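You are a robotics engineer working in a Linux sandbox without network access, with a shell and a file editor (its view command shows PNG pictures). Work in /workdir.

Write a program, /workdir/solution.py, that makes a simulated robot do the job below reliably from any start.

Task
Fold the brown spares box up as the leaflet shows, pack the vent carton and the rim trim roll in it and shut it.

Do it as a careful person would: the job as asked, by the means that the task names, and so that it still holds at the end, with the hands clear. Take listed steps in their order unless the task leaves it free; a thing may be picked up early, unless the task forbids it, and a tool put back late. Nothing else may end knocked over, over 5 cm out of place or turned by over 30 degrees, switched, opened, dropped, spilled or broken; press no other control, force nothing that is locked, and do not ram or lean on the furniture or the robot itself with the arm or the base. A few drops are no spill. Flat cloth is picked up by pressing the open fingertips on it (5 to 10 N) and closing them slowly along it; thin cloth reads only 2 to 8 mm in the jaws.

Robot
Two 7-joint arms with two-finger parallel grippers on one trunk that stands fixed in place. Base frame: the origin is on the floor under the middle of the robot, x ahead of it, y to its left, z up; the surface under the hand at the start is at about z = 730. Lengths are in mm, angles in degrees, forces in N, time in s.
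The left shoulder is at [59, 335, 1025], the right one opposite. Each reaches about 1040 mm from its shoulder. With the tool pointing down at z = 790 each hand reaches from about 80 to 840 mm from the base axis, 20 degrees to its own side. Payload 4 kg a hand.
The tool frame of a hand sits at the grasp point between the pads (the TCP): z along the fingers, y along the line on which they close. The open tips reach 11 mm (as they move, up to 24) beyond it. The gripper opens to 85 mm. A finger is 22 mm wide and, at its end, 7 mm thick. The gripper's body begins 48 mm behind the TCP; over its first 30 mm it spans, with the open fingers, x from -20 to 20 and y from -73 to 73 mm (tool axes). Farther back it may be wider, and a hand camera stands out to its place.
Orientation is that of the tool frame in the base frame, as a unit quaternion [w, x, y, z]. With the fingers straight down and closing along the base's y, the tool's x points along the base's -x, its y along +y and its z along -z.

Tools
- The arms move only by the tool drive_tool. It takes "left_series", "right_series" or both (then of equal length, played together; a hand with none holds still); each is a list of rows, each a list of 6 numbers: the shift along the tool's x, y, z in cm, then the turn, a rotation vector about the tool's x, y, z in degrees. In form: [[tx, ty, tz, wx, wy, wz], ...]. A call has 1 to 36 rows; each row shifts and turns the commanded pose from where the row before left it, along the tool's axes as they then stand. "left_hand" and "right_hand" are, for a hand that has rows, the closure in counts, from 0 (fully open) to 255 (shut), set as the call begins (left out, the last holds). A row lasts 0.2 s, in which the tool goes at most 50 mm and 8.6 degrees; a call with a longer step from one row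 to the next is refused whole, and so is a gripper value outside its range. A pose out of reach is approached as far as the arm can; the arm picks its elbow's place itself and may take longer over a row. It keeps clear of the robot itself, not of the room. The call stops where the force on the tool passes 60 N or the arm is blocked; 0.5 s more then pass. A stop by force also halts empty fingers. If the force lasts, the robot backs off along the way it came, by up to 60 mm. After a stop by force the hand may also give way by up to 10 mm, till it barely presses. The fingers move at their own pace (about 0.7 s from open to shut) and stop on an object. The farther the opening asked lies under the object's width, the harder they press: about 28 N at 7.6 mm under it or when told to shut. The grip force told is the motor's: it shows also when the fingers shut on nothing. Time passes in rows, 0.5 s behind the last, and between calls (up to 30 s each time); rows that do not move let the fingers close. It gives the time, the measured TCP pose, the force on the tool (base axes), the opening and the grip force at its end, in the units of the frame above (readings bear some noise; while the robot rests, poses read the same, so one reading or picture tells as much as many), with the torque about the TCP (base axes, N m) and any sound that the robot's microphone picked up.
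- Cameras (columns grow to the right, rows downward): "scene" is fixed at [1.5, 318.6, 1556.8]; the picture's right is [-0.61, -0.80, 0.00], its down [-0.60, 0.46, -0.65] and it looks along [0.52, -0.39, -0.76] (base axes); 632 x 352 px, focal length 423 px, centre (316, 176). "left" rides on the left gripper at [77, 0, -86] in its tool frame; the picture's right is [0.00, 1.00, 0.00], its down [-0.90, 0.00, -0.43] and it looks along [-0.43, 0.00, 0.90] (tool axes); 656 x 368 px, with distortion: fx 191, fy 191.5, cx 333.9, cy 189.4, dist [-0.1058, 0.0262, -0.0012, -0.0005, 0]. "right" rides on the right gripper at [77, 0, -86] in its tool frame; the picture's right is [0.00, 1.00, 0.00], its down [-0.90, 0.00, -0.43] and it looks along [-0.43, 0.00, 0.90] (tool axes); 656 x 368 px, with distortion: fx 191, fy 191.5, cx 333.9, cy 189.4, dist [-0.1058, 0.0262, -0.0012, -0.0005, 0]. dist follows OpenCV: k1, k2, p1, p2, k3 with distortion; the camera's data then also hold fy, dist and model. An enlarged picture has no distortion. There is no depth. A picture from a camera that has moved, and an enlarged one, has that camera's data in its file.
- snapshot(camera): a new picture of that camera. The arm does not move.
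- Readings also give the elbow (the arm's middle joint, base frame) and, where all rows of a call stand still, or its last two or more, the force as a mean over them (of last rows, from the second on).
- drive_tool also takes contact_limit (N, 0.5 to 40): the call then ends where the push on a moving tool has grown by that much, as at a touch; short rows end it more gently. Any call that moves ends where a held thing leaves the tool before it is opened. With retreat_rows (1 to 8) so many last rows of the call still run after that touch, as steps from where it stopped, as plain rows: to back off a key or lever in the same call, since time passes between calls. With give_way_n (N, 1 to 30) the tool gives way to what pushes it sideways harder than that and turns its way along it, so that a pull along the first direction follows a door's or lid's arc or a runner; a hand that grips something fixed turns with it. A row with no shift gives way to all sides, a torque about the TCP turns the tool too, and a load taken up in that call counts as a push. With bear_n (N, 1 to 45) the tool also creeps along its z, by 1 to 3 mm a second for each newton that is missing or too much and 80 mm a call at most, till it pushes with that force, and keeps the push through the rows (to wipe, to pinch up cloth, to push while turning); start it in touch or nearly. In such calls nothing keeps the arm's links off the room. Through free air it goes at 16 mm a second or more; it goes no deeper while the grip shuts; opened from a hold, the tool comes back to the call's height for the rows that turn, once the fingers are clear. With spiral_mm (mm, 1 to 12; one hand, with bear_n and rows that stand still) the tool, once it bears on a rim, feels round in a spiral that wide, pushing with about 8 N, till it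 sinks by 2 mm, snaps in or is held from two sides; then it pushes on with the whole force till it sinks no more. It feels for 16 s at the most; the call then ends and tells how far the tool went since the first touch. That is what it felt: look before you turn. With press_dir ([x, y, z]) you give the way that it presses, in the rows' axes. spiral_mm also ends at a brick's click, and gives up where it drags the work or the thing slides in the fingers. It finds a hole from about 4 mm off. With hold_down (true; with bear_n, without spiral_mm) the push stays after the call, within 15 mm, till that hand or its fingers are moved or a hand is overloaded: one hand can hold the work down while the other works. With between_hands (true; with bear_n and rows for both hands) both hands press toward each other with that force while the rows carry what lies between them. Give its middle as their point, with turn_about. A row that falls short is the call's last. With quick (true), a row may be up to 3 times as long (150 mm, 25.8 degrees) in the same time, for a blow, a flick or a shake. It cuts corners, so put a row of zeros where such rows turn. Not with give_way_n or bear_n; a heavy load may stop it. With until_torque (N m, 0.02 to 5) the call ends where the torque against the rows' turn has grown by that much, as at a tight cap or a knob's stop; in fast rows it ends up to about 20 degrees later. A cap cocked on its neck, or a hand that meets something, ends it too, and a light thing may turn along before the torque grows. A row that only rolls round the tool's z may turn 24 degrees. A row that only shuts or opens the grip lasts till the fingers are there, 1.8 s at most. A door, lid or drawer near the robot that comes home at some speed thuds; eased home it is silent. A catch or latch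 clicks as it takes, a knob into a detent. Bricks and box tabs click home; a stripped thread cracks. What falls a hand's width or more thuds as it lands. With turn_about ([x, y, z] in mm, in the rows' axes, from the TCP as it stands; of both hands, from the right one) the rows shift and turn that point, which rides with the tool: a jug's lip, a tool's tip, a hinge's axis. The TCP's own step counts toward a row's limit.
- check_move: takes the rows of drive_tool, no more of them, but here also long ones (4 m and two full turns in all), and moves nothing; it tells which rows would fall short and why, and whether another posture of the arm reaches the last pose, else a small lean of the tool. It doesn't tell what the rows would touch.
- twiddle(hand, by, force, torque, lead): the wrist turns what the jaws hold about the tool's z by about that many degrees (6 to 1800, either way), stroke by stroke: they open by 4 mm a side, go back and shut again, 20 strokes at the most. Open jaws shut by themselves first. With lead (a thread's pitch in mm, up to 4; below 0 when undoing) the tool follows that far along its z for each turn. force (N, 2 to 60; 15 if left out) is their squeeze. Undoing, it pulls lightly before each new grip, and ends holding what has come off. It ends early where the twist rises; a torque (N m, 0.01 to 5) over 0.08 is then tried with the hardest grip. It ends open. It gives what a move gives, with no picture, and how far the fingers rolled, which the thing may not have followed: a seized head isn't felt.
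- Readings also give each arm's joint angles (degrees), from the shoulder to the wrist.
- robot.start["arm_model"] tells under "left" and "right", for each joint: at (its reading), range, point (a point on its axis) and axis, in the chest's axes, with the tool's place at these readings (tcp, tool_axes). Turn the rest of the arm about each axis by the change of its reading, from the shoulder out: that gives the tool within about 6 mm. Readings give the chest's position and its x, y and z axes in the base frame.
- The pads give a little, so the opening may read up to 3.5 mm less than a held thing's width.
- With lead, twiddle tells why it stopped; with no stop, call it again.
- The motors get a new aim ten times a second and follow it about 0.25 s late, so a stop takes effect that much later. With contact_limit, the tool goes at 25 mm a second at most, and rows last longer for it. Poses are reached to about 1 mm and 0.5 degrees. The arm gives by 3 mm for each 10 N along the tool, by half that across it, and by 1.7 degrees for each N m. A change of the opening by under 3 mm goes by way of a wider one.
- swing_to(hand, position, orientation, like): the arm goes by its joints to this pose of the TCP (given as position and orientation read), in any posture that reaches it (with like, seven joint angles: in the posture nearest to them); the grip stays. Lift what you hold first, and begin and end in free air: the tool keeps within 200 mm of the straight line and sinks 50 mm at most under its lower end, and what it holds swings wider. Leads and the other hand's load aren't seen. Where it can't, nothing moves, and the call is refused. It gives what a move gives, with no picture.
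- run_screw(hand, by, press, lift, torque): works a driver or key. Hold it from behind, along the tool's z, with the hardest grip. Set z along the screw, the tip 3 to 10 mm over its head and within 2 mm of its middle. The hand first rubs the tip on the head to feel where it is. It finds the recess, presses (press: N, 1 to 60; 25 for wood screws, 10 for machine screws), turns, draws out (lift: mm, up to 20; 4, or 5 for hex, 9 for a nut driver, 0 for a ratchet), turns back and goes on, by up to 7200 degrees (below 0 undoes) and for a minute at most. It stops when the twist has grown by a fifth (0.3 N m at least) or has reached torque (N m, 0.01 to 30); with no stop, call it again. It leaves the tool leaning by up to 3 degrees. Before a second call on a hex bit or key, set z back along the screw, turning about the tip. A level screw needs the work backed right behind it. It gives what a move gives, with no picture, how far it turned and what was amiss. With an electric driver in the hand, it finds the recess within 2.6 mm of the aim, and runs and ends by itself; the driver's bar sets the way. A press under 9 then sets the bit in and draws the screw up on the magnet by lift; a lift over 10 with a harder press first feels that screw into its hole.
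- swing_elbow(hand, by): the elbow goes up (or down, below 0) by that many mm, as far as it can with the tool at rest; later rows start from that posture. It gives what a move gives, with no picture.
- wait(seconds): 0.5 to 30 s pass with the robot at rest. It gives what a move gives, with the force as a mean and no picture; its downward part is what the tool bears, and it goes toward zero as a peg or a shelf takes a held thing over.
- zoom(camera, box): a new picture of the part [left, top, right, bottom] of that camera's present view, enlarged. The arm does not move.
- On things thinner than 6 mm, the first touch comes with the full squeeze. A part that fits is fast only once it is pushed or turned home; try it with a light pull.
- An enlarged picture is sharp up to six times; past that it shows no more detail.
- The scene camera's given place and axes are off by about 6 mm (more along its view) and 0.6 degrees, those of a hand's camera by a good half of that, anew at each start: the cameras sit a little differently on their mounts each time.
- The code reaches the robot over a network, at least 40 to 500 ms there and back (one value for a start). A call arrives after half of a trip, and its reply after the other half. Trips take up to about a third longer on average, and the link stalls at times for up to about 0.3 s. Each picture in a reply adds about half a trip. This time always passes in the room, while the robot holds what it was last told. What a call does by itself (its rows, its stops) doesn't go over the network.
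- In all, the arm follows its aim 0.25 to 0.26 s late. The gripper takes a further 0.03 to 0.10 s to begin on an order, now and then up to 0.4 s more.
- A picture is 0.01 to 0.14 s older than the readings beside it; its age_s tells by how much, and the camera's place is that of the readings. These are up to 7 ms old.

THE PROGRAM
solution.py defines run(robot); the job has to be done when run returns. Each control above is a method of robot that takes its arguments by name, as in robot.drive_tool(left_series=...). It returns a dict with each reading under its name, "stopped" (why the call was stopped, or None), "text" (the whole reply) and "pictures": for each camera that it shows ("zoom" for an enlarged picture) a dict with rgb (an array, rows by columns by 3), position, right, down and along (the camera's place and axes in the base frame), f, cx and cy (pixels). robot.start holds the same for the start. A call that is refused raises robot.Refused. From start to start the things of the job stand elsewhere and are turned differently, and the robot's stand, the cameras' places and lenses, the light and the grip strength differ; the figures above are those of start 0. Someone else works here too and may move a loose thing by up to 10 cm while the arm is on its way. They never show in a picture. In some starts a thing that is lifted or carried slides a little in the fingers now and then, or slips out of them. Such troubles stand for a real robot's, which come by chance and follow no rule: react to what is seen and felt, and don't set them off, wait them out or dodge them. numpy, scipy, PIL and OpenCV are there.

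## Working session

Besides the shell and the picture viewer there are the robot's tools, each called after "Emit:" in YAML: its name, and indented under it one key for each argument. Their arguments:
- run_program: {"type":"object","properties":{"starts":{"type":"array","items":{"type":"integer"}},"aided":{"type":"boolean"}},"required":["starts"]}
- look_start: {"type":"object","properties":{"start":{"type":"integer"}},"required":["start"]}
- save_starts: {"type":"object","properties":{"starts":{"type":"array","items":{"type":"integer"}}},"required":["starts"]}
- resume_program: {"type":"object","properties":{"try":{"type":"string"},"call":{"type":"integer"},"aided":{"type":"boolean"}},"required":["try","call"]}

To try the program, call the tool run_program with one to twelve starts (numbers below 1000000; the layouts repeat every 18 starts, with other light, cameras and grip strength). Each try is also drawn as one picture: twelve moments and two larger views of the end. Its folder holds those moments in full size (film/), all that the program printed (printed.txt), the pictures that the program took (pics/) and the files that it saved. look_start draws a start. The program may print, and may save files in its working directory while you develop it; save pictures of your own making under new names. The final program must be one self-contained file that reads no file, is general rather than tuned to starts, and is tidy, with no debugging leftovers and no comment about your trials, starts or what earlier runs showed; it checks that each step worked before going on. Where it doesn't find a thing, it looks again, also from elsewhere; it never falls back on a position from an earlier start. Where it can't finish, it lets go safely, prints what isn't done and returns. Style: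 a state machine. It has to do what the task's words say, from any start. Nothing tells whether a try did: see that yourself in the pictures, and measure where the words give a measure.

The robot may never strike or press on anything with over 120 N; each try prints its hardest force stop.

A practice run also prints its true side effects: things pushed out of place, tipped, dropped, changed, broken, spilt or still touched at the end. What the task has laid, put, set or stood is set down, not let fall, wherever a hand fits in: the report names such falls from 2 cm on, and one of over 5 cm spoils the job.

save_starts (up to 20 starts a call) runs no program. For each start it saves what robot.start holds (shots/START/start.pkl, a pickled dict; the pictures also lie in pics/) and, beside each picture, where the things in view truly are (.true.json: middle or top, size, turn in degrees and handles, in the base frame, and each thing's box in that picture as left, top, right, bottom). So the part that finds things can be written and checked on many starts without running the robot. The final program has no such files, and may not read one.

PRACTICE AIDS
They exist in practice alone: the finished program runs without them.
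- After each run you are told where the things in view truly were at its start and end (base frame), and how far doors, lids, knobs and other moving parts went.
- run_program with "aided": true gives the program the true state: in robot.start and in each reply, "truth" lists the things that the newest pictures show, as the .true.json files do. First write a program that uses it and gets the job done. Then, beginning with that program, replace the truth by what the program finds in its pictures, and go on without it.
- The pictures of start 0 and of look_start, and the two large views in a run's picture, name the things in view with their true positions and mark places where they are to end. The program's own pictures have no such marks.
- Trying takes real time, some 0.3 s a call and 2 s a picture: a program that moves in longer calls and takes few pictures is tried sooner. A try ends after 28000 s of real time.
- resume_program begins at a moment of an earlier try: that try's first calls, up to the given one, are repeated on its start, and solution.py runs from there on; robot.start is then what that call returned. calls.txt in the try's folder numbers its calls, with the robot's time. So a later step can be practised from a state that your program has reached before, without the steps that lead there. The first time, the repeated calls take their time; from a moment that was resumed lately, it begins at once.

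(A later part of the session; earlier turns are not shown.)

```bash
cd /workdir; cat dev/shim.py dev/mk.py dev/lg.sh dev/x2.py dev/x3.py dev/ed.py; ls runs | tail -20
```

```text
# ======================= development shim (not part of the final program) =======================
import time as _time, pickle as _pickle
np.set_printoptions(precision=1,suppress=True,linewidth=200)
_T0=_time.time(); _LOG=open('log.txt','w')
def log(*a):
    _LOG.write(' '.join(str(x) for x in a)+'\n'); _LOG.flush()
_SH={'right side':'NS','left side':'FS','right front ear':'NFE','left front ear':'FFE','right back ear':'NBE','left back ear':'FBE','front wall':'FW','wall top':'WT','inner wall':'IW','back wall':'BW','lid':'LID','right lid wing':'NW','left lid wing':'FWg','lid flap':'FL'}
class Spy:
    def __init__(s,robot):
        s.r=robot; s.start=robot.start; s.Refused=robot.Refused; s.n=0; s.truth={}; s.fresh=set(); s.t=0; s.note(robot.start); s.rig=None
    def note(s,r):
        s.t=r.get('time_s',s.t)
        if r.get('truth'):
            s.fresh=set()
            for t in r['truth']: s.truth[t['name']]=t; s.fresh.add(t['name'])
    def angles(s):
        return ' '.join(f"{v}={s.truth['brown spares box '+k]['now']:.0f}{'' if 'brown spares box '+k in s.fresh else '?'}" for k,v in _SH.items() if 'brown spares box '+k in s.truth and abs(s.truth['brown spares box '+k]['now'])>0.5)
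    def box(s):
        b=s.truth.get('brown spares box')
        return f"box {b['centre']} {b['yaw']} {b['tilt']}" if b else ''
    def __getattr__(s,name):
        def f(**kw):
            r=getattr(s.r,name)(**kw); s.n+=1; s.note(r)
            for l in r['text'].split('\n'):
                if 'left_position' in r and not l.startswith(('time_s','left_','right_','chest','stops so')) and 'joints allow' not in l and l.strip(): log('   TEXT',l[:250])
            return r
        return f
def _state(job):
    s=job.box.state
    return f"est ({s['x']:.1f},{s['y']:.1f},{s['z']:.1f}) {s['yaw']:.1f} "+' '.join(f"{''.join(w[0] for w in k.split())}={v:.0f}" for k,v in s.items() if k not in('x','y','z','yaw','handed') and abs(v)>.5)
def _save(job,spy,tag):
    d=dict(mounts={h.side:m for h,m in job.mounts.items()},box=job.box.state,carton=job.carton.state,roll=job.roll.state,loose=[i.colour for i in job.loose_items],hinges=job.loose_hinges,height=job.height,table=job.table.__dict__ if job.table else None,place=job.place.__dict__ if job.place else None,to_do=job.to_do,model={k:_START[0][k] for k in('arm_model','chest axes','chest position')},sounds=job.rig.sounds)
    _pickle.dump(d,open(f'state_{spy.n}.pkl','wb'))
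_START=[]; _RESUME=None; _STOP=None; _VERBOSE=True
def _dev(robot):
    spy=Spy(robot)
    if _RESUME:
        import zlib,base64; d=_pickle.loads(zlib.decompress(base64.b64decode(_RESUME)))
        spy.start=dict(spy.wait(seconds=0.5),**d['model'])
    _START.append(spy.start); job=Job(spy); rig=job.rig
    if _RESUME:
        for h in rig.hands: job.mounts[h][:]=d['mounts'][h.side]
        job.box.state=d['box']; job.carton.state=d['carton']; job.roll.state=d['roll']; job.loose_items=[i for i in job.loose_items if i.colour in d['loose']]
        job.loose_hinges=d['hinges']; job.height=d['height']; job.table=TableMap.__new__(TableMap); job.table.__dict__.update(d['table']); job.place=Frame(0,0,0); job.place.__dict__.update(d['place'])
        job.to_do=[t for t in d['to_do'] if t in job.steps]; job.hand=dict(zip((FRONT,REAR),rig.hands[::job.box.state['handed']])); rig.frame=job.box.frame; rig.sounds=d['sounds']
        job.let_go(); job.setbacks[job.to_do[0]]=globals().get('_RETRY',0)
    def head(): return f"[{spy.n}] t={spy.t:.0f}/{_time.time()-_T0:.0f}"
    enter=job.enter
    def enter2(state):
        log('==',head(),state,'|',spy.angles(),spy.box(),'|',_state(job))
        if state in job.steps and job.table: _save(job,spy,state)
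        if state==_STOP: return 'end'
        try: return enter(state)
        except Setback as e: log('!! SETBACK',head(),type(e).__name__,e); raise
    job.enter=enter2
    drive=rig.drive
    def drive2(paths,grips=None,step=40,touch=None):
        import sys; f=sys._getframe(1)
        while f.f_code.co_name in('move','sink','grip','slide'): f=f.f_back
        try: return drive(paths,grips,step,touch)
        finally: log('  ',head(),f.f_code.co_name,*(f"{h.side[0]} {h.tip} e{(h.measured()-h.aim)[:3]@rig.frame.axes} F{h.force} w{h.opening}" for h in paths),spy.angles())
    rig.drive=drive2
    g=globals(); loc=g['locate']; ft=g['fit']; last=[0]
    def fit2(*a,**k): last[0]=ft(*a,**k); return last[0]
    g['fit']=fit2
    fb=job.follow_box
    def fb2(views,hinges=()):
        try: return fb(views,hinges)
        finally: log('  ',head(),f'LOOK q={last[0]:.2f}',_state(job),'|',spy.box(),spy.angles() if hinges else '')
    job.follow_box=fb2
    li=job.locate_item
    def li2(item,*a,**k):
        r=li(item,*a,**k); t=spy.truth.get('vent carton' if item is job.carton else 'rim trim roll',{})
        log('  ',head(),'ITEM',item.colour,r,f'q={last[0]:.2f}',item.frame.origin,round(item.state['yaw']),t.get('centre'),t.get('yaw'),t.get('tilt')); return r
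    job.locate_item=li2
    cp=job.choose_place
    def cp2(*a):
        r=cp(*a); log('   PLACE',r.origin,r.handed); return r
    job.choose_place=cp2
    try: job.run()
    except Exception:
        import traceback; log(traceback.format_exc()); raise
    log('== END',head(),job.to_do,spy.angles(),spy.box(),'|',_state(job))
run=_dev
"""mk.py [final] [resume=STATEFILE] [stop=STATE]"""
import sys,glob,zlib,base64
s=''.join(open(f).read() for f in sorted(glob.glob('/workdir/dev/src/*.py')))
if 'final' not in sys.argv:
    s+=open('/workdir/dev/shim.py').read()
    for a in sys.argv[1:]:
        k,_,v=a.partition('=')
        if k=='resume': s+='_RESUME=%r\n'%base64.b64encode(zlib.compress(open(v,'rb').read())).decode()
        if k=='stop': s+='_STOP=%r\n'%v
        if k=='add': s+=open(v).read()
open('/workdir/solution.py','w').write(s); compile(s,'solution.py','exec'); print(len(s.split('\n')),'lines',len(s),'bytes')
#!/bin/bash
# lg.sh RUN [from-pattern] [lines]
d=$(ls -d /workdir/runs/$1* | tail -1)
awk -v p="${2:-.}" '$0~p{f=1} f' $d/log.txt | grep -v -e ITEM -e go_home -e 'let_go' | sed -E 's/ +/ /g; s/\[ /[/g; s/ \]/]/g; s/ t=([0-9]+)\/[0-9]+/ t\1/; s/ w0\.[0-9]//g' | sed -E "${STRIP:-s/ (NS|FS|NFE|FFE|NBE|FBE|fs|ns|ffe|fbe|nfe|nbe)=-?[0-9]+\??//g}" | cut -c1-${W:-190} | head -${3:-80}
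Job.TRIES=1
_pin=Job.pin
def _p(self,*a,**k):
    w=_pin(self,*a,**k)
    if self.to_do[0]=='roll the front wall' and not self.setbacks[self.to_do[0]]:
        pose=w.pose; w.pose=lambda tip,stance,frame=None: pose(np.asarray(tip,float)+(OFF if tip[2]>8 or tip[1]<170 else OFF*(1,1,0)),stance,frame)
        ta=type(w).aimed_tip; w.__class__=type('H',(Hand,),dict(aimed_tip=property(lambda s: ta.fget(s)-OFF)))
    elif 'pose' in w.__dict__: del w.pose; w.__class__=Hand
    return w
Job.pin=_p
Job.TRIES=1
def sub(f,old,new,count=1):
    p='/workdir/dev/src/'+f if '/' not in f else f; s=open(p).read()
    assert s.count(old)==count,(f,s.count(old),old[:60]); open(p,'w').write(s.replace(old,new))
def between(f,a,b,new):
    p='/workdir/dev/src/'+f if '/' not in f else f; s=open(p).read(); i=s.index(a); j=s.index(b,i); open(p,'w').write(s[:i]+new+s[j:])
035_start0
036_start0
037_start0
038_start0
039_start0
040_start0
040_start4
041_start4
042_start4
043_start4
044_start4
045_start4
046_start4
047_start4
048_start1
048_start2
048_start6
049_start1
050_start1
051_start1
```

```bash
cd /workdir; ls pics start0 start0/pics shots | head -60; ls runs/001* runs/001*/pics 2>/dev/null | head -30
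```

```text
pics:

shots:
0
1
10
11
12
13
14
15
16
17
2
3
4
5
6
7
8
9

start0:
pics

start0/pics:
000_left.json
000_left.png
000_right.json
000_right.png
000_scene.json
000_scene.png
```

View /workdir/start0/pics/000_scene.png

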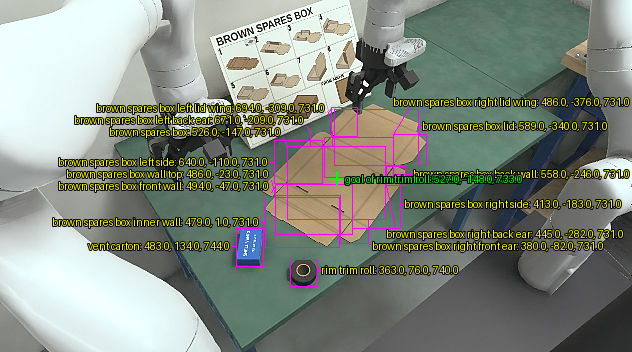

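```bash
cd /workdir; ls runs | head; ls runs/001_start0 runs/001_start0/pics runs/002*/pics 2>/dev/null | head -40; ls *.png
```

```text
002_start0
003_start0
004_start0
005_start0
006_start0
007_start0
008_start0
009_start0
010_start0
011_start0
runs/002_start0/pics:
000_left.json
000_left.png
000_right.json
000_right.png
000_scene.json
000_scene.png
001_zoom.json
001_zoom.png
002_zoom.json
002_zoom.png
003_zoom.json
003_zoom.png
004_zoom.json
004_zoom.png
005_zoom.json
005_zoom.png
006_zoom.json
006_zoom.png
m1.png
m2.png
```

View /workdir/runs/002_start0/pics/001_zoom.png

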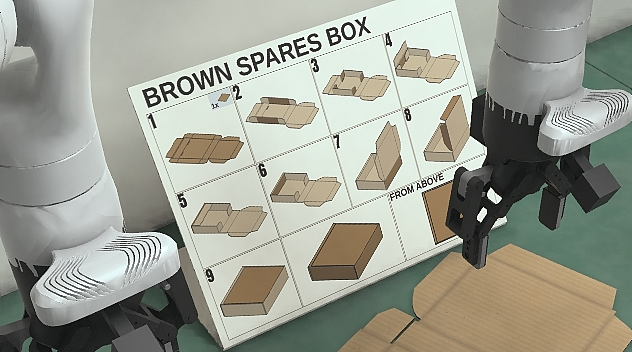

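```bash
cd /workdir; dev/lg.sh 051 'roll the front' 45; ls runs/051_start1 runs/051_start1/film
```

```text
== [3] t277 roll the front wall | box [486.0, -102.0, 731.0] -179.0 0 | est (487.7,-102.1,729.6) 0.7
 [8] t280 LOOK q=0.97 est (485.8,-103.0,729.6) 0.8 | box [486.0, -102.0, 731.0] -179.0 0 
 [9] t287 pin r [-21.1 -45.2 73.8] e[-1.1 -0.2 0.8] F[0.7 0.5 -0.1] l [19.6 184.8 210.8] e[-0.4 -0.2 0.8] F[-0.1 0.1 -0.4]
 [10] t290 hold_down r [-19.8 -45. 11.7] e[0.2 0. -0.3] F[-0.2 0.2 0.1]
 [11] t292 hold_down r [-20.9 -44.4 4.1] e[3.6 -0.1 15.7] F[-2.8 -2.7 32.8]
 [12] t292 LOOK q=0.92 est (486.1,-102.9,729.6) 0.8 | box [487.0, -102.0, 731.0] -179.0 0 
 [13] t293 set_against_edge l [-21.1 189.6 65.8] e[-1.1 -0.4 -4.2] F[-0.1 -0.4 -0.4]
 [14] t296 set_against_edge l [-19.9 188.6 6.2] e[0.1 -1.4 0.2] F[0.4 -0.2 0.]
 [15] t299 set_against_edge l [-19.6 181.8 0.2] e[1.1 9.1 0.6] F[-0.2 13.9 5.6]
 [16] t300 crease_wall_top l [-19.8 167.5 33.2] e[2. 9.1 1.9] F[-0. 13.7 8.2] WT=22 IW=25
 [17] t301 crease_wall_top l [-20.1 197.6 1.9] e[-0.1 0.1 0.9] F[0.5 0.8 -0.5] WT=5 IW=7
 [18] t302 raise_front_wall l [-20.3 188.5 1.2] e[-0.3 4.5 0.2] F[-0.6 4.7 0.3] WT=6 IW=7
 [19] t308 raise_front_wall l [-20.3 87.8 74.6] e[-0.2 0.6 3.2] F[0.4 1.4 4.] FW=64 WT=40 IW=24
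 [20] t311 raise_front_wall l [-20.5 51.8 59.3] e[-0.5 -1.8 3.3] F[-1.5 0.5 5.3] FW=91 WT=51 IW=24
 [21] t312 raise_front_wall l [-20.4 54.1 59.] e[-0.4 -2.9 4.] F[-0.7 -1.8 5.3] FW=88 WT=54 IW=24
 [22] t313 raise_front_wall l [-20.5 65.5 55.9] e[-0.5 -1. 1.9] F[0.2 1.5 2.1] w46.3 FW=92 WT=53 IW=22
 [23] t316 pinch_front_wall l [-20.2 70. 26.1] e[-0.2 -1.5 2.1] F[-0.7 -1. 5.] w46.3 FW=91 WT=91 IW=34
 [24] t317 pinch_front_wall l [-19.5 68.7 23.2] e[0.5 0.7 4.2] F[-0.2 3.8 9.5] w31.2 FW=89 WT=98 IW=38
 [25] t319 pinch_front_wall l [-18.9 68. 10.1] e[1.1 -0.5 4.1] F[0.3 3. 7.2] w31.2 FW=90 WT=98 IW=50
 [26] t320 pinch_front_wall l [-20.4 66.1 2.] e[-0.4 -0.9 3.] F[-1.2 -0.5 7.6] w35.7 FW=89 WT=97 IW=45
 [27] t322 pinch_front_wall l [-20.1 69.2 2.6] e[-0.1 -0.8 0.6] F[-0.1 -2.8 1.5] w29.7 FW=88 WT=97 IW=56
 [28] t323 pinch_front_wall l [-20.3 71.5 3.3] e[-0.3 -2. -0.2] F[-0.3 -5.9 1.9] w25.3 FW=89 WT=96 IW=63
 [29] t324 pinch_front_wall l [-20.2 75.8 4.5] e[-0.2 -1.7 0.] F[1.5 -3.1 0.4] w17.1 FW=89 WT=75 IW=95
 [30] t326 pinch_front_wall l [-20.1 79.6 4.7] e[-0.1 1.1 -0.3] F[-1.7 -1.1 -1.] w9.0 FW=90 WT=71 IW=109
 [31] t329 lock_front_wall r [70.9 77.6 85.4] e[-1.1 2.3 0.4] F[-0.8 -0.3 0.5] FW=90 WT=72 IW=108
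 [32] t331 lock_front_wall r [71.3 75.8 58.] e[-0.7 0.8 -1.] F[-0.4 -1.4 0.2] FW=90 WT=72 IW=108
 [33] t333 lock_front_wall r [69.2 71.6 40.3] e[4.6 0.9 16.2] F[-0.3 -4.6 24.4] FW=90 WT=76 IW=104 BW=-1
 TEXT heard: click, click
 [34] t334 lock_front_wall l [-19.6 79.5 4.1] e[0.4 1. -0.9] F[0.1 0.7 -1.3] w9.6 FW=90 WT=81 IW=99 BW=-1
 [35] t335 lock_front_wall l [-19.5 78.3 5.] e[0.5 -0.2 0.] F[-0.9 -0.3 0.8] w35.0 FW=90 WT=93 IW=88 BW=-1
 [36] t337 lock_front_wall r [68.6 74.1 100.5] e[-0.4 2.6 0.5] F[-0.1 -0.2 -0.6] l [-18.3 79.6 100.6] e[1.2 1.3 0.6] F[0. 0.6 0.2] w35.0 FW=89 WT=92 IW=87
 [41] t345 LOOK q=0.93 est (488.7,-101.8,729.6) 1.9 fw=89 wt=86 iw=94 | box [489.0, -101.0, 732.0] -178.0 0 FW=89 WT=92 IW=87
== [41] t345 fold the far wing | FW=89 WT=92 IW=87 box [489.0, -101.0, 732.0] -178.0 0 | est (488.7,-101.8,729.6) 1.9 fw=89 wt=86 iw=94
== END [41] t345 ['fold the far wing', 'fold the near wing', 'fold the flap', 'raise the back wall', 'pack the vent carton', 'pack the rim trim roll', 'shut the lid'] FW=89 WT=92 IW=87 box [
runs/051_start1:
calls.txt
film
film.png
log.txt
pics
printed.txt
solution.py
state_3.pkl
state_41.pkl

runs/051_start1/film:
00_270s.png
01_270s.png
02_287s.png
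03_287s.png
04_303s.png
05_303s.png
06_319s.png
07_319s.png
08_337s.png
09_337s.png
10_345s.png
11_345s.png
```

```bash
cd /workdir; cat dev/t7.py dev/vlib.py | head -120; grep -n -e '^==' -e '!!' -e PLACE runs/048_start6/log.txt | cut -c1-170 | sed -E 's/ (NS|FS|NFE|FFE|NBE|FBE|fs|ns|ffe|fbe|nfe|nbe)=-?[0-9]+\??//g' | head -50
```

```text
exec(open('/workdir/dev/vlib.py').read())
exec(''.join(open('/workdir/dev/src/'+f).read() for f in('d_motion.py','e_bench.py','f_job.py')))
class R: pass
ims=[]
for i in (map(int,sys.argv[1:]) if sys.argv[1:] else range(18)):
    s=pickle.load(open(f'/workdir/shots/{i}/start.pkl','rb')); r=R(); r.start=s; j=Job(r); t0=time.time()
    j.mounts['scene']=np.zeros(7); V=[View(s['pictures'][c],m) for c,m in zip(('left','right','scene'),j.mounts.values())]
    j.views=lambda *a:V; j.rig.drive=lambda *a,**k:None
    for h in j.rig.hands: h.swing=lambda *a:None
    T={}
    for cam in('scene','left','right'): T.update({t['name']:t for t in json.load(open(f'/workdir/shots/{i}/pics/000_{cam}.true.json'))['things']})
    try: j.survey(0)
    except Setback as e: print(i,e); continue
    sq=Frame(0,0,0,0,j.place.handed)
    st=lambda L:max(np.linalg.norm(j.hand[e].strain(j.place.world(t),s_,sq)) for e,t,s_ in L)
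    msg=f"{i} t={time.time()-t0:.1f} err {j.box.frame.origin[:2]-T['brown spares box']['centre'][:2]} {j.carton.frame.origin[:2]-T['vent carton']['centre'][:2]} {j.roll.frame.origin[:2]-T['rim trim roll']['centre'][:2]} place {j.place.origin[:2]} strain {st(FOLDING_REACH):.0f} {st(SHUTTING_REACH):.0f} room {j.table.from_obstacles(j.place.world(HAND_ROOM)).min():.0f} edge {j.table.from_edge(j.place.world(FINGER_ROOM)).min():.0f}"
    im=np.zeros(j.table.SIZE+(3,),np.uint8); im[j.table.top]=(0,110,0); im[j.table.clear==0]=(200,200,200)
    def dots(P,col):
        c=np.round((P[:,:2]-j.table.CORNER)/4).astype(int).clip(0,np.array(j.table.SIZE)-1); im[c[:,0],c[:,1]]=col
    dots(j.box.edges()[0],(120,90,30)); dots(j.place.world(j.box.frame.local(j.box.edges()[0])),(255,200,80))
    way=j.box_way(); msg+=f" sweep {min(j.table.from_obstacles(f.world(j.box.frame.local(j.box.edges()[0]))).min() for f in way):.0f}/{j.table.from_obstacles(j.box.edges()[0]).min():.0f}"
    for it,col in((j.carton,(80,80,255)),(j.roll,(255,0,255))):
        dots(it.edges()[0],col)
        if j.in_the_way(it,way,8) or j.in_the_way(it,[j.place],20):
            try: p=j.parking_place(it,way); it.state.update(x=p[0],y=p[1],yaw=0); dots(it.edges()[0],(255,255,255)); msg+=f' park {it.colour} {p[:2]}'
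            except Setback as e: msg+=f' {e}'
    print(msg); im=np.ascontiguousarray(im[::-1,::-1]); cv2.putText(im,str(i),(5,20),0,.7,(255,255,255),2); ims.append(im)
ims+=[0*im]*(20-len(ims))
Image.fromarray(np.vstack([np.hstack(ims[r*5:r*5+5]) for r in range(4)])).save('/workdir/m1.png')
import pickle,json,time,sys,glob
exec(''.join(open('/workdir/dev/src/'+f).read() for f in('a_head.py','b_shapes.py','c_vision.py')))
from PIL import Image
np.set_printoptions(precision=2,suppress=True,linewidth=200)
def true_frame(T):
    b=T['brown spares box']; yaw=b['yaw']-180
    return b['centre'][0],b['centre'][1],wrap(yaw)
def draw(view,things,scale=2):
    im=cv2.resize(np.ascontiguousarray(view.picture['rgb']),None,fx=scale,fy=scale,interpolation=cv2.INTER_CUBIC)
    for t in things:
        w,p,n=t.outline(view.eye,5.0)
        for u,v in view.project(p): cv2.circle(im,(int((u+.5)*scale),int((v+.5)*scale)),1,(255,0,0),-1)
    return im
def classes(view):
    im=np.zeros(view.picture['rgb'].shape,np.uint8)
    for c,col in(('table',(0,120,0)),('brown',(220,160,60)),('blue',(40,40,255)),('black',(255,0,255))): im[view.masks[c]]=col
    return im
def loadpic(path):
    j=json.load(open(path[:-4]+'.json')); p={k:(np.array(v) if isinstance(v,list) else v) for k,v in j.items()}; p['rgb']=np.array(Image.open(path).convert('RGB')); return p
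1:== [0] t=0/0 find the things |  box [477.0, -307.0, 731.0] 35.0 0 | est (0.0,0.0,730.0) 0.0 
5:   PLACE [ 440. -140.  730.] -1
6:== [5] t=20/26 feel the table |  box [477.0, -307.0, 731.0] 35.0 0 | est (474.3,-310.8,730.0) 35.0 
15:== [15] t=36/46 calibrate the cameras |  box [477.0, -307.0, 731.0] 35.0 0 | est (476.7,-312.0,729.6) 35.0 
23:== [27] t=55/72 fold the far side |  box [477.0, -307.0, 731.0] 35.0 0 | est (476.1,-307.2,729.6) 34.6 
27:!! SETBACK [31] t=57/76 Misplaced the things are not where the work needs them
28:== [31] t=57/76 arrange |  box [477.0, -307.0, 731.0] 35.0 0 | est (475.8,-307.1,729.6) 34.6 
35:   PLACE [ 440.  -140.   729.6] -1
87:== [93] t=143/210 fold the far side | NW=1 box [440.0, -140.0, 732.0] 1.0 0 | est (439.1,-140.3,729.6) 0.5 
107:== [114] t=192/272 fold the near side | NW=1 box [439.0, -139.0, 731.0] 1.0 0 | est (438.6,-139.0,729.6) 1.2
128:== [136] t=243/340 fold the back ears | NW=1 box [438.0, -138.0, 731.0] 1.0 0 | est (438.4,-137.2,729.6) 0.6
150:== [158] t=283/394 fold the front ears | NW=1 box [437.0, -138.0, 732.0] 1.0 0 | est (437.0,-137.4,729.6) 0.5 n
172:== [180] t=324/450 roll the front wall | NW=1 box [437.0, -138.0, 731.0] 1.0 0 | est (436.9,-137.7,729.6) 0.5 fbe
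205:== [215] t=392/529 fold the far wing | FW=89 WT=92 IW=87 NW=1 box [440.0, -140.0, 732.0] -1.0 0 | est (439.2,-139.7,729.6) -1
224:== [235] t=428/587 fold the near wing | FW=89? WT=92 IW=87 NW=99 FWg=1 box [440.0, -140.0, 732.0] -1.0 0 | est (436.9,-140.4,
244:== [256] t=468/651 fold the flap | FW=89? WT=92 IW=87 NW=99 FWg=97 box [439.0, -140.0, 732.0] -1.0 0 | est (439.8,-140.4,729.
266:== [279] t=509/705 raise the back wall | FW=89 WT=92 IW=87 NW=98 FWg=97 FL=51 box [439.0, -139.0, 732.0] -1.0 0 | est (438.3
285:== [300] t=553/764 pack the vent carton | FW=89 WT=92 IW=87 BW=42 NW=98? FWg=97? FL=51 box [438.0, -139.0, 731.0] 0.0 0 | est 
307:== [320] t=584/802 pack the rim trim roll | FW=89 WT=92 IW=87 BW=42 NW=98 FWg=97 FL=51 box [438.0, -139.0, 731.0] 0.0 0 | es
319:!! SETBACK [333] t=600/817 Setback the roll is not between the fingers
320:== [333] t=600/817 recover | FW=89 WT=92 IW=87 BW=42 NW=98 FWg=97? FL=51 box [438.0, -139.0, 731.0] 0.0 0 | est (438.1,-138.
324:!! SETBACK [335] t=604/820 Setback the left hand fell short of its aim
325:== [335] t=604/820 recover | FW=89 WT=92 IW=87 BW=42? NW=98 FWg=97? FL=51 box [438.0, -139.0, 731.0] 0.0 0 | est (438.1,-138.
329:!! SETBACK [337] t=607/822 Setback the left hand fell short of its aim
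330:== [337] t=607/822 recover | FW=89 WT=92 IW=87 BW=42? NW=98 FWg=97? FL=51 box [438.0, -139.0, 731.0] 0.0 0 | est (438.1,-138.
334:== [339] t=610/825 pack the rim trim roll | FW=89 WT=92 IW=87 BW=42? NW=98 FWg=97? FL=51 box [438.0, -139.0, 731.0] 0.0 0 | e
355:== [360] t=655/864 shut the lid | FW=89 WT=92 IW=87 BW=42 NW=98 FWg=97 FL=51 box [439.0, -140.0, 731.0] 0.0 0 | est (439.2,-
358:!! SETBACK [365] t=659/869 Misplaced the box is out of reach
359:== [365] t=659/869 arrange | FW=89 WT=92 IW=87 BW=42 NW=98 FWg=97 FL=51 box [439.0, -140.0, 731.0] 0.0 0 | est (438.6,-138.7
364:   PLACE [ 420.  -140.   729.6] -1
375:== [386] t=680/891 shut the lid | FW=89 WT=90 IW=89 BW=41 NW=98 FWg=97 FL=51 box [421.0, -139.0, 731.0] 0.0 0 | est (420.4,-
377:!! SETBACK [390] t=682/894 Misplaced the box is out of reach
378:== [390] t=682/894 arrange | FW=89 WT=90 IW=89 BW=41 NW=98 FWg=97 FL=51 box [421.0, -139.0, 731.0] 0.0 0 | est (420.5,-138.7
383:   PLACE [ 420.  -140.   729.6] -1
384:== [397] t=687/900 shut the lid | FW=89 WT=90 IW=89 BW=41 NW=98 FWg=97 FL=51 box [421.0, -139.0, 731.0] 0.0 0 | est (420.5,-
386:!! SETBACK [401] t=689/904 Misplaced the box is out of reach
387:== [401] t=689/904 arrange | FW=89 WT=90 IW=89 BW=41 NW=98 FWg=97 FL=51 box [421.0, -139.0, 731.0] 0.0 0 | est (420.5,-138.7
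392:   PLACE [ 420.  -140.   729.6] -1
393:== [408] t=695/910 shut the lid | FW=89 WT=90 IW=89 BW=41 NW=98 FWg=97 FL=51 box [421.0, -139.0, 731.0] 0.0 0 | est (420.4,-
395:!! SETBACK [412] t=697/913 Misplaced the box is out of reach
396:== [412] t=697/913 arrange | FW=89 WT=90 IW=89 BW=41 NW=98 FWg=97 FL=51 box [421.0, -139.0, 731.0] 0.0 0 | est (420.4,-138.7
401:   PLACE [ 420.  -140.   729.6] -1
402:== [419] t=702/919 shut the lid | FW=89 WT=90 IW=89 BW=41 NW=98 FWg=97 FL=51 box [421.0, -139.0, 731.0] 0.0 0 | est (420.6,-
404:!! SETBACK [423] t=704/922 Misplaced the box is out of reach
405:== [423] t=704/922 arrange | FW=89 WT=90 IW=89 BW=41 NW=98 FWg=97 FL=51 box [421.0, -139.0, 731.0] 0.0 0 | est (420.6,-138.6
410:   PLACE [ 420.  -140.   729.6] -1
411:== [430] t=710/928 shut the lid | FW=89 WT=90 IW=89 BW=41 NW=98 FWg=97 FL=51 box [421.0, -139.0, 731.0] 0.0 0 | est (420.6,-
413:!! SETBACK [434] t=712/932 Misplaced the box is out of reach
414:== [434] t=712/932 arrange | FW=89 WT=90 IW=89 BW=41 NW=98 FWg=97 FL=51 box [421.0, -139.0, 731.0] 0.0 0 | est (420.6,-138.6
419:   PLACE [ 420.  -140.   729.6] -1
```

```bash
cd /workdir; python3 dev/t7.py
```

```text
0 t=5.2 err [-1.21 -1.32] [-1.14 -0.43] [-0.8  -0.83] place [ 470. -160.] strain 1 0 room 77 edge 26 sweep 14/14
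1 t=4.0 err [-1.91 -0.74] [-2.25 -0.13] [-2.14 -0.35] place [ 490. -100.] strain 0 0 room 65 edge 42 sweep 75/75
2 t=4.5 err [ 1.02 -0.41] [ 0.74 -1.18] [-0.15  0.86] place [ 440. -200.] strain 28 0 room 11 edge 92 sweep 56/143 park black [550.  50.]
3 t=4.0 err [-1.42 -2.01] [-1.61 -0.57] [-0.52 -2.1 ] place [400.  50.] strain 27 0 room 19 edge 52 sweep 66/66 park blue [330. 300.]
4 t=4.1 err [-2.85 -1.02] [-3.93  0.72] [-2.95  0.06] place [460. -10.] strain 4 0 room 31 edge 68 sweep 82/82
5 t=4.2 err [-2.54 -0.88] [-1.9  -0.17] [-2.33  1.6 ] place [380.  70.] strain 30 0 room 11 edge 12 sweep 35/35 park blue [610. 160.] park black [710. 170.]
6 t=5.3 err [-1.23 -3.65] [-1.42 -3.61] [-3.04 -1.63] place [ 450. -140.] strain 1 34 room 35 edge 25 sweep 52/52 park blue [680. 120.] park black [780. 130.]
7 t=4.4 err [-1.54  0.39] [-2.34  1.17] [-0.82  3.06] place [480. -90.] strain 0 0 room 33 edge 32 sweep 23/23
8 t=3.9 err [-1.95  0.67] [0.1  1.26] [-0.02 -0.53] place [ 430. -190.] strain 30 0 room 14 edge 78 sweep 43/43
9 t=4.1 err [-1.47 -0.24] [-0.24  0.18] [-1.01 -2.65] place [ 430. -150.] strain 17 30 room 25 edge 86 sweep 39/39
10 t=5.3 err [-1.28 -1.09] [-1.38 -0.45] [-2.3  -0.71] place [ 470. -160.] strain 4 0 room 77 edge 30 sweep 17/17
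11 t=5.1 err [-2.35  1.73] [-1.12  2.65] [-2.58  0.61] place [ 510. -120.] strain 0 0 room 85 edge 14 sweep 40/40
12 t=4.2 err [-0.75 -1.65] [0.06 0.26] [-0.12 -1.53] place [540. -90.] strain 0 0 room 31 edge 88 sweep 67/67
13 t=3.9 err [-0.71 -1.86] [-1.44 -2.45] [-1.12 -0.92] place [ 450. -190.] strain 16 0 room 25 edge 98 sweep 9/14
14 t=3.9 err [-0.02 -0.31] [-1.16 -0.44] [0.21 1.02] place [450. -30.] strain 18 0 room 17 edge 98 sweep 16/16
15 t=3.9 err [-3.3   0.12] [-3.2   0.45] [-3.3   1.54] place [ 460. -170.] strain 6 0 room 55 edge 68 sweep 98/114
16 t=4.1 err [-0.51 -0.4 ] [-1.39  1.06] [-0.01  2.11] place [490. -90.] strain 0 0 room 30 edge 42 sweep 50/50
17 t=5.2 err [-1.92 -3.49] [-3.   -3.39] [-2.12 -1.87] place [ 450. -150.] strain 8 43 room 134 edge 10 sweep 16/16 park blue [390. 220.] park black [750. 190.]
```

View /workdir/m1.png

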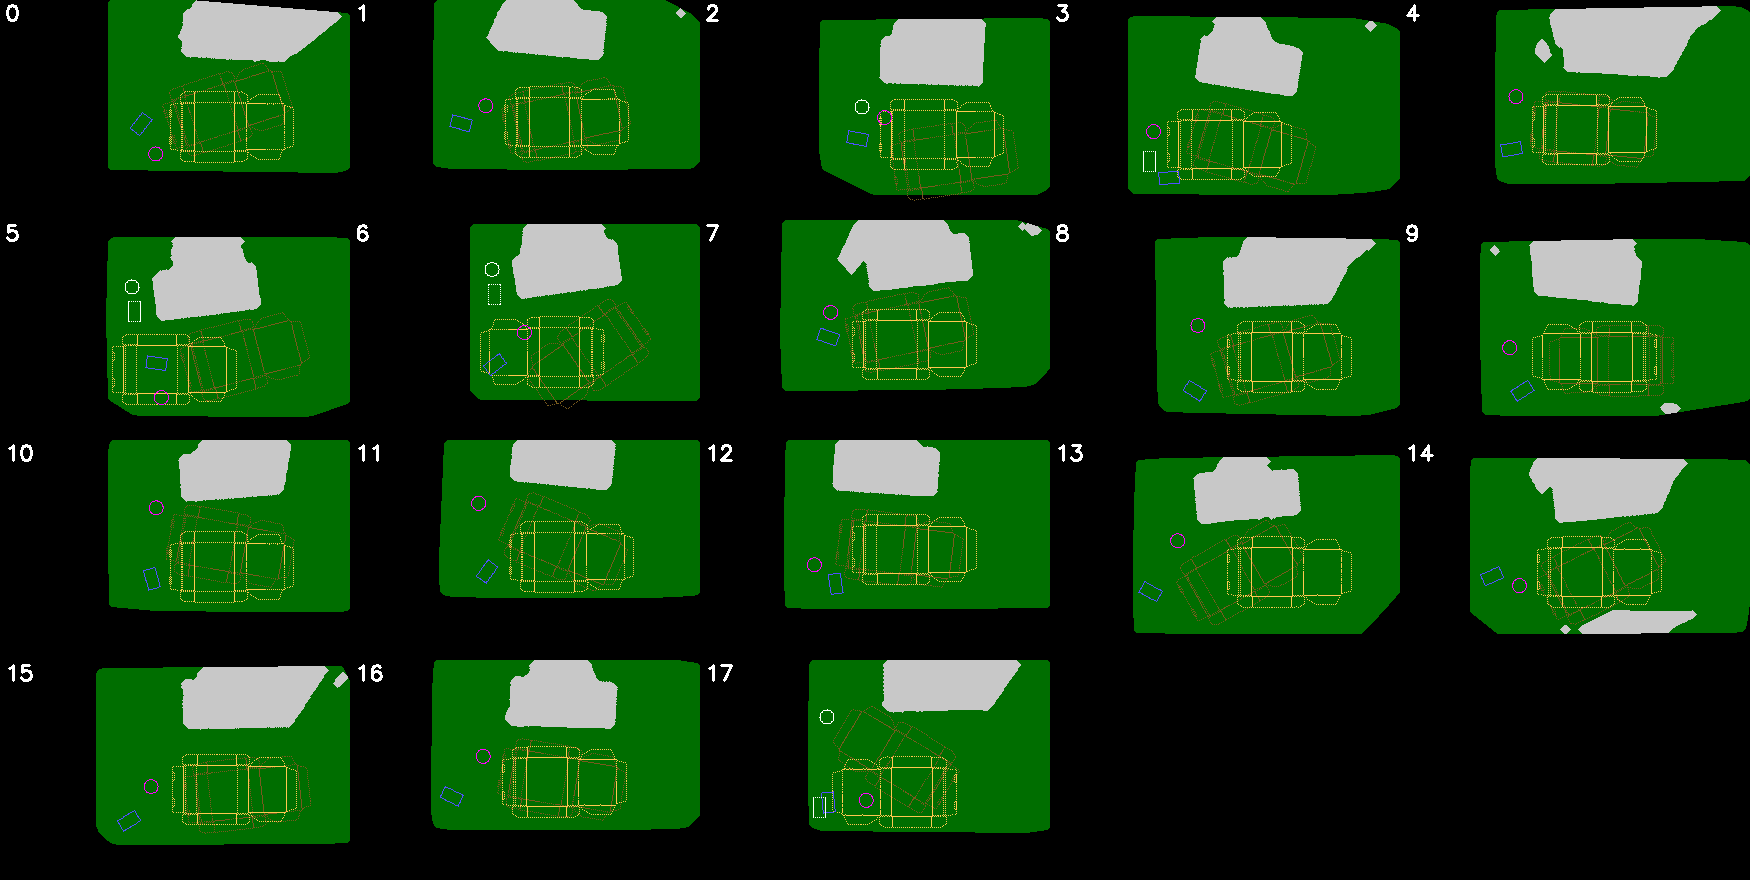

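```bash
cd /workdir; sed -n '285,354p' runs/048_start6/log.txt | sed -E 's/ +/ /g; s/ (NS|FS|NFE|FFE|NBE|FBE|fs|ns|ffe|fbe|nfe|nbe|FW|WT|IW|NW|FWg|FL|BW)=-?[0-9]+\??//g' | cut -c1-170 | grep -v -e go_home -e LOOK
```

```text
== [300] t=553/764 pack the vent carton | box [438.0, -139.0, 731.0] 0.0 0 | est (438.6,-137.0,729.6) -0.3 fw=88 wt=86 iw=94 bw=46 l=-4 f=52 fw=103 nw=98
 [305] t=557/771 ITEM blue 0.9739130434782609 q=0.97 [668.5 122.6 729.6] 0 [668.0, 121.0, 744.0] -1.0 0
 [305] t=557/771 ITEM black 0.8181818181818182 q=0.82 [763.5 153.7 729.6] 0 [759.0, 149.0, 740.0] 152.0 0
 [306] t=559/772 pick_up r [ 441.6 -419.4 262.4] e[1.6 0.6 2.4] F[0.2 0.7 0.5] w0.1
 [307] t=561/774 pick_up l [667.8 123.8 227.8] e[-0.8 1.2 -2.2] F[-0.3 0.2 -0.2] w85.1
 [308] t=561/775 ITEM blue 0.7564102564102564 q=0.76 [667.7 120.8 729.6] -1 [668.0, 121.0, 744.0] -1.0 0
 [309] t=563/777 pick_up l [668.7 118.2 61.6] e[ 1. -2.6 1.6] F[ 0. -0.6 2. ] w85.1
 [310] t=563/778 ITEM blue 0.9871794871794872 q=0.99 [667.6 121.6 729.6] 0 [668.0, 121.0, 744.0] -1.0 0
 [311] t=564/778 pick_up l [667.6 120.4 37.7] e[-0. -1.2 0.7] F[-0.5 0. 0.4] w85.1
 [312] t=566/780 pick_up l [667.4 120.4 1.2] e[-0.2 -1.2 -0.8] F[ 0.3 -0.4 0. ] w85.1
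 [313] t=568/781 pick_up l [667.5 120.3 1.8] e[-0.1 -1.4 -0.2] F[0.9 1.1 1.7] w47.3
 [314] t=570/783 pick_up l [667.1 121.2 82.4] e[-0.5 -0.4 0.6] F[-0.9 -0.8 -0.4] w47.3
 [315] t=576/790 put_down l [ 405.1 -135.3 82.8] e[0.9 1.1 1. ] F[ 0. -1. -0.1] w47.3
 TEXT stopped in row 3 (left hand): the force on the tool changed by as much as was asked; the commanded pose now lies on the row's line, as far along as the tool got
 [316] t=580/796 put_down l [ 403.2 -134.2 4.7] e[0. 0. 0.] F[-0.5 0.8 2.9] w47.3
 [317] t=581/797 put_down l [ 403.1 -134.2 2.8] e[-0.1 0. -1.9] F[-0.6 1. 0.1] w62.5
 [318] t=582/798 put_down l [ 404.3 -138.5 74.2] e[ 0.1 -2.2 -0.8] F[0. 0.3 0.5] w62.5
 [319] t=584/800 put_down l [ 402.5 -138.9 227.6] e[-1.7 -2.6 -2.4] F[-1.2 -0.7 -0.2] w62.5
 [320] t=584/802 ITEM blue 1.0 q=1.00 [ 403.3 -134.3 732.6] 0 [403.0, -134.0, 747.0] 0.0 0
== [320] t=584/802 pack the rim trim roll | box [438.0, -139.0, 731.0] 0.0 0 | est (438.2,-138.8,729.6) -0.4 fw=88 wt=86 iw=94 bw=45 l=-3 f=52 fw=101 nw=98
 [325] t=590/808 ITEM black 0.8387096774193549 q=0.84 [763.6 153.4 729.6] 0 [759.0, 149.0, 740.0] 152.0 0
 [326] t=591/809 pick_up r [ 437.6 -418.3 263.3] e[-2.4 1.7 3.3] F[-0.1 0. 0. ] w0.1
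 [327] t=594/811 pick_up l [762.6 151.2 232.8] e[-1. -2.2 1.2] F[ 0.1 -1. 1.5] w84.6
 [328] t=594/812 ITEM black 1.0 q=1.00 [758.8 149.1 729.6] 0 [759.0, 149.0, 740.0] 152.0 0
 [329] t=596/813 pick_up l [756.5 149.3 63.7] e[-2.3 0.2 3.3] F[-0.3 0.7 2. ] w84.6
 [330] t=596/815 ITEM black 1.0 q=1.00 [757.1 148.7 729.6] 0 [757.0, 148.0, 740.0] 152.0 0
 [331] t=597/815 pick_up l [756.5 149.6 41. ] e[-0.6 1. 3.7] F[0.1 0.5 1.4] w84.6
 [332] t=599/817 pick_up l [756.4 149.2 1.1] e[-0.7 0.5 -1.1] F[ 0.3 -0.5 -0.2] w84.6
 [333] t=600/817 pick_up l [755.9 149.4 1.7] e[-1.2 0.7 -0.5] F[ 0.4 -0.2 0.4] w44.9
!! SETBACK [333] t=600/817 Setback the roll is not between the fingers
== [333] t=600/817 recover | box [438.0, -139.0, 731.0] 0.0 0 | est (438.1,-138.6,729.6) -0.3 fw=88 wt=86 iw=94 bw=45 l=-3 f=52 fw=101 nw=98
 [334] t=602/818 let_go r [ 435.7 -416.8 268.5] e[-1.9 0.9 2.6] F[ 0. -0.6 -0.7] w0.1
 TEXT left hand out of reach, approached as far as the arm can: row 8 (row 8: joint 4 at its end (1 is at the shoulder); short by 13.0 mm and 0.0 degrees)
 [335] t=604/820 let_go l [755.2 148.3 163.9] e[0. 0. 0.] F[ 0.2 1.7 -0.6] w44.9
!! SETBACK [335] t=604/820 Setback the left hand fell short of its aim
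== [335] t=604/820 recover | box [438.0, -139.0, 731.0] 0.0 0 | est (438.1,-138.6,729.6) -0.3 fw=88 wt=86 iw=94 bw=45 l=-3 f=52 fw=101 nw=98
 [336] t=606/821 let_go r [ 434.2 -416. 273.5] e[-1.6 0.7 2. ] F[0. 0.6 0.2] w0.1
 TEXT left hand out of reach, approached as far as the arm can: row 2 (row 2: joint 4 at its end (1 is at the shoulder); short by 8.0 mm and 0.0 degrees)
 [337] t=607/822 let_go l [753.4 149.3 175.1] e[0. 0. 0.] F[ 0.8 0.1 -0.1] w44.9
!! SETBACK [337] t=607/822 Setback the left hand fell short of its aim
== [337] t=607/822 recover | box [438.0, -139.0, 731.0] 0.0 0 | est (438.1,-138.6,729.6) -0.3 fw=88 wt=86 iw=94 bw=45 l=-3 f=52 fw=101 nw=98
 [338] t=608/824 let_go r [ 434.1 -416. 277.8] e[-0.1 0. 1.3] F[-0.2 -0.5 0.2] w0.1
 TEXT left hand out of reach, approached as far as the arm can: row 2 (row 2: joint 4 at its end (1 is at the shoulder); short by 11.0 mm and 0.0 degrees)
 [339] t=610/825 let_go l [751. 148.9 188.4] e[ -2.5 -0.3 -11.6] F[ 0. 1.1 -0.1] w44.9
== [339] t=610/825 pack the rim trim roll | box [438.0, -139.0, 731.0] 0.0 0 | est (438.1,-138.6,729.6) -0.3 fw=88 wt=86 iw=94 bw=45 l=-3 f=52 fw=101 nw=98
 [344] t=615/831 ITEM black 0.8918918918918919 q=0.89 [704.5 119.2 729.6] 0 [701.0, 115.0, 740.0] 152.0 0
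 [345] t=617/832 pick_up r [ 438.9 -423. 262.7] e[-1.1 -3. 2.7] F[-0.4 -0.6 0.7] w0.1
 [346] t=625/838 pick_up l [704.7 118.6 229.9] e[ 0.2 -0.6 -0.1] F[-0.3 -0.3 -0.8] w84.9
 [347] t=625/839 ITEM black 0.8181818181818182 q=0.82 [701. 115.8 729.6] 0 [701.0, 115.0, 740.0] 152.0 0
 [348] t=627/840 pick_up l [702.5 117.9 62.7] e[1.6 2.1 2.7] F[-0.4 0.6 -1.1] w84.8
 [349] t=627/842 ITEM black 0.7857142857142857 q=0.79 [701.7 116.3 729.6] 0 [701.0, 115.0, 740.0] 152.0 0
 [350] t=628/842 pick_up l [703. 117.4 38.7] e[1.3 1.2 1.7] F[ 0.4 0.6 -0.3] w84.8
 [351] t=630/844 pick_up l [700.8 116.9 2.2] e[-0.9 0.7 0.2] F[ 0.6 0.4 -1. ] w84.8
 [352] t=633/845 pick_up l [700.9 117. 2.6] e[-0.8 0.8 0.6] F[-1. -0.8 3. ] w55.8
 [353] t=634/847 pick_up l [700.7 116.5 81. ] e[-1.1 0.2 -0.5] F[-0.3 -0.5 0. ] w55.8
 [355] t=647/857 put_down l [ 484.6 -134.5 81.4] e[ 0.4 2.2 -0.1] F[0.9 0.8 0.2] w55.8
 TEXT stopped in row 3 (left hand): the force on the tool changed by as much as was asked; the commanded pose now lies on the row's line, as far along as the tool got
 [356] t=651/860 put_down l [ 484.7 -134.2 5.5] e[0. 0. 0.] F[ 0.3 -0.7 -0.1] w55.8
 [357] t=652/861 put_down l [ 485.4 -134.8 6.4] e[ 0.7 -0.7 0.9] F[ 0.4 -0.1 -0.5] w70.1
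 [358] t=653/862 put_down l [ 484.4 -139.5 75.5] e[ 0.2 -2.8 0.5] F[ 0.5 -0.3 0.3] w70.1
 [359] t=655/863 put_down l [ 480.2 -139.2 230.3] e[-4. -2.4 0.3] F[-0.4 -0.6 -0.1] w70.1
 [360] t=655/864 ITEM black 0.9318181818181818 q=0.93 [ 488.2 -133.9 732.6] 0 [486.0, -134.0, 743.0] -88.0 0
```

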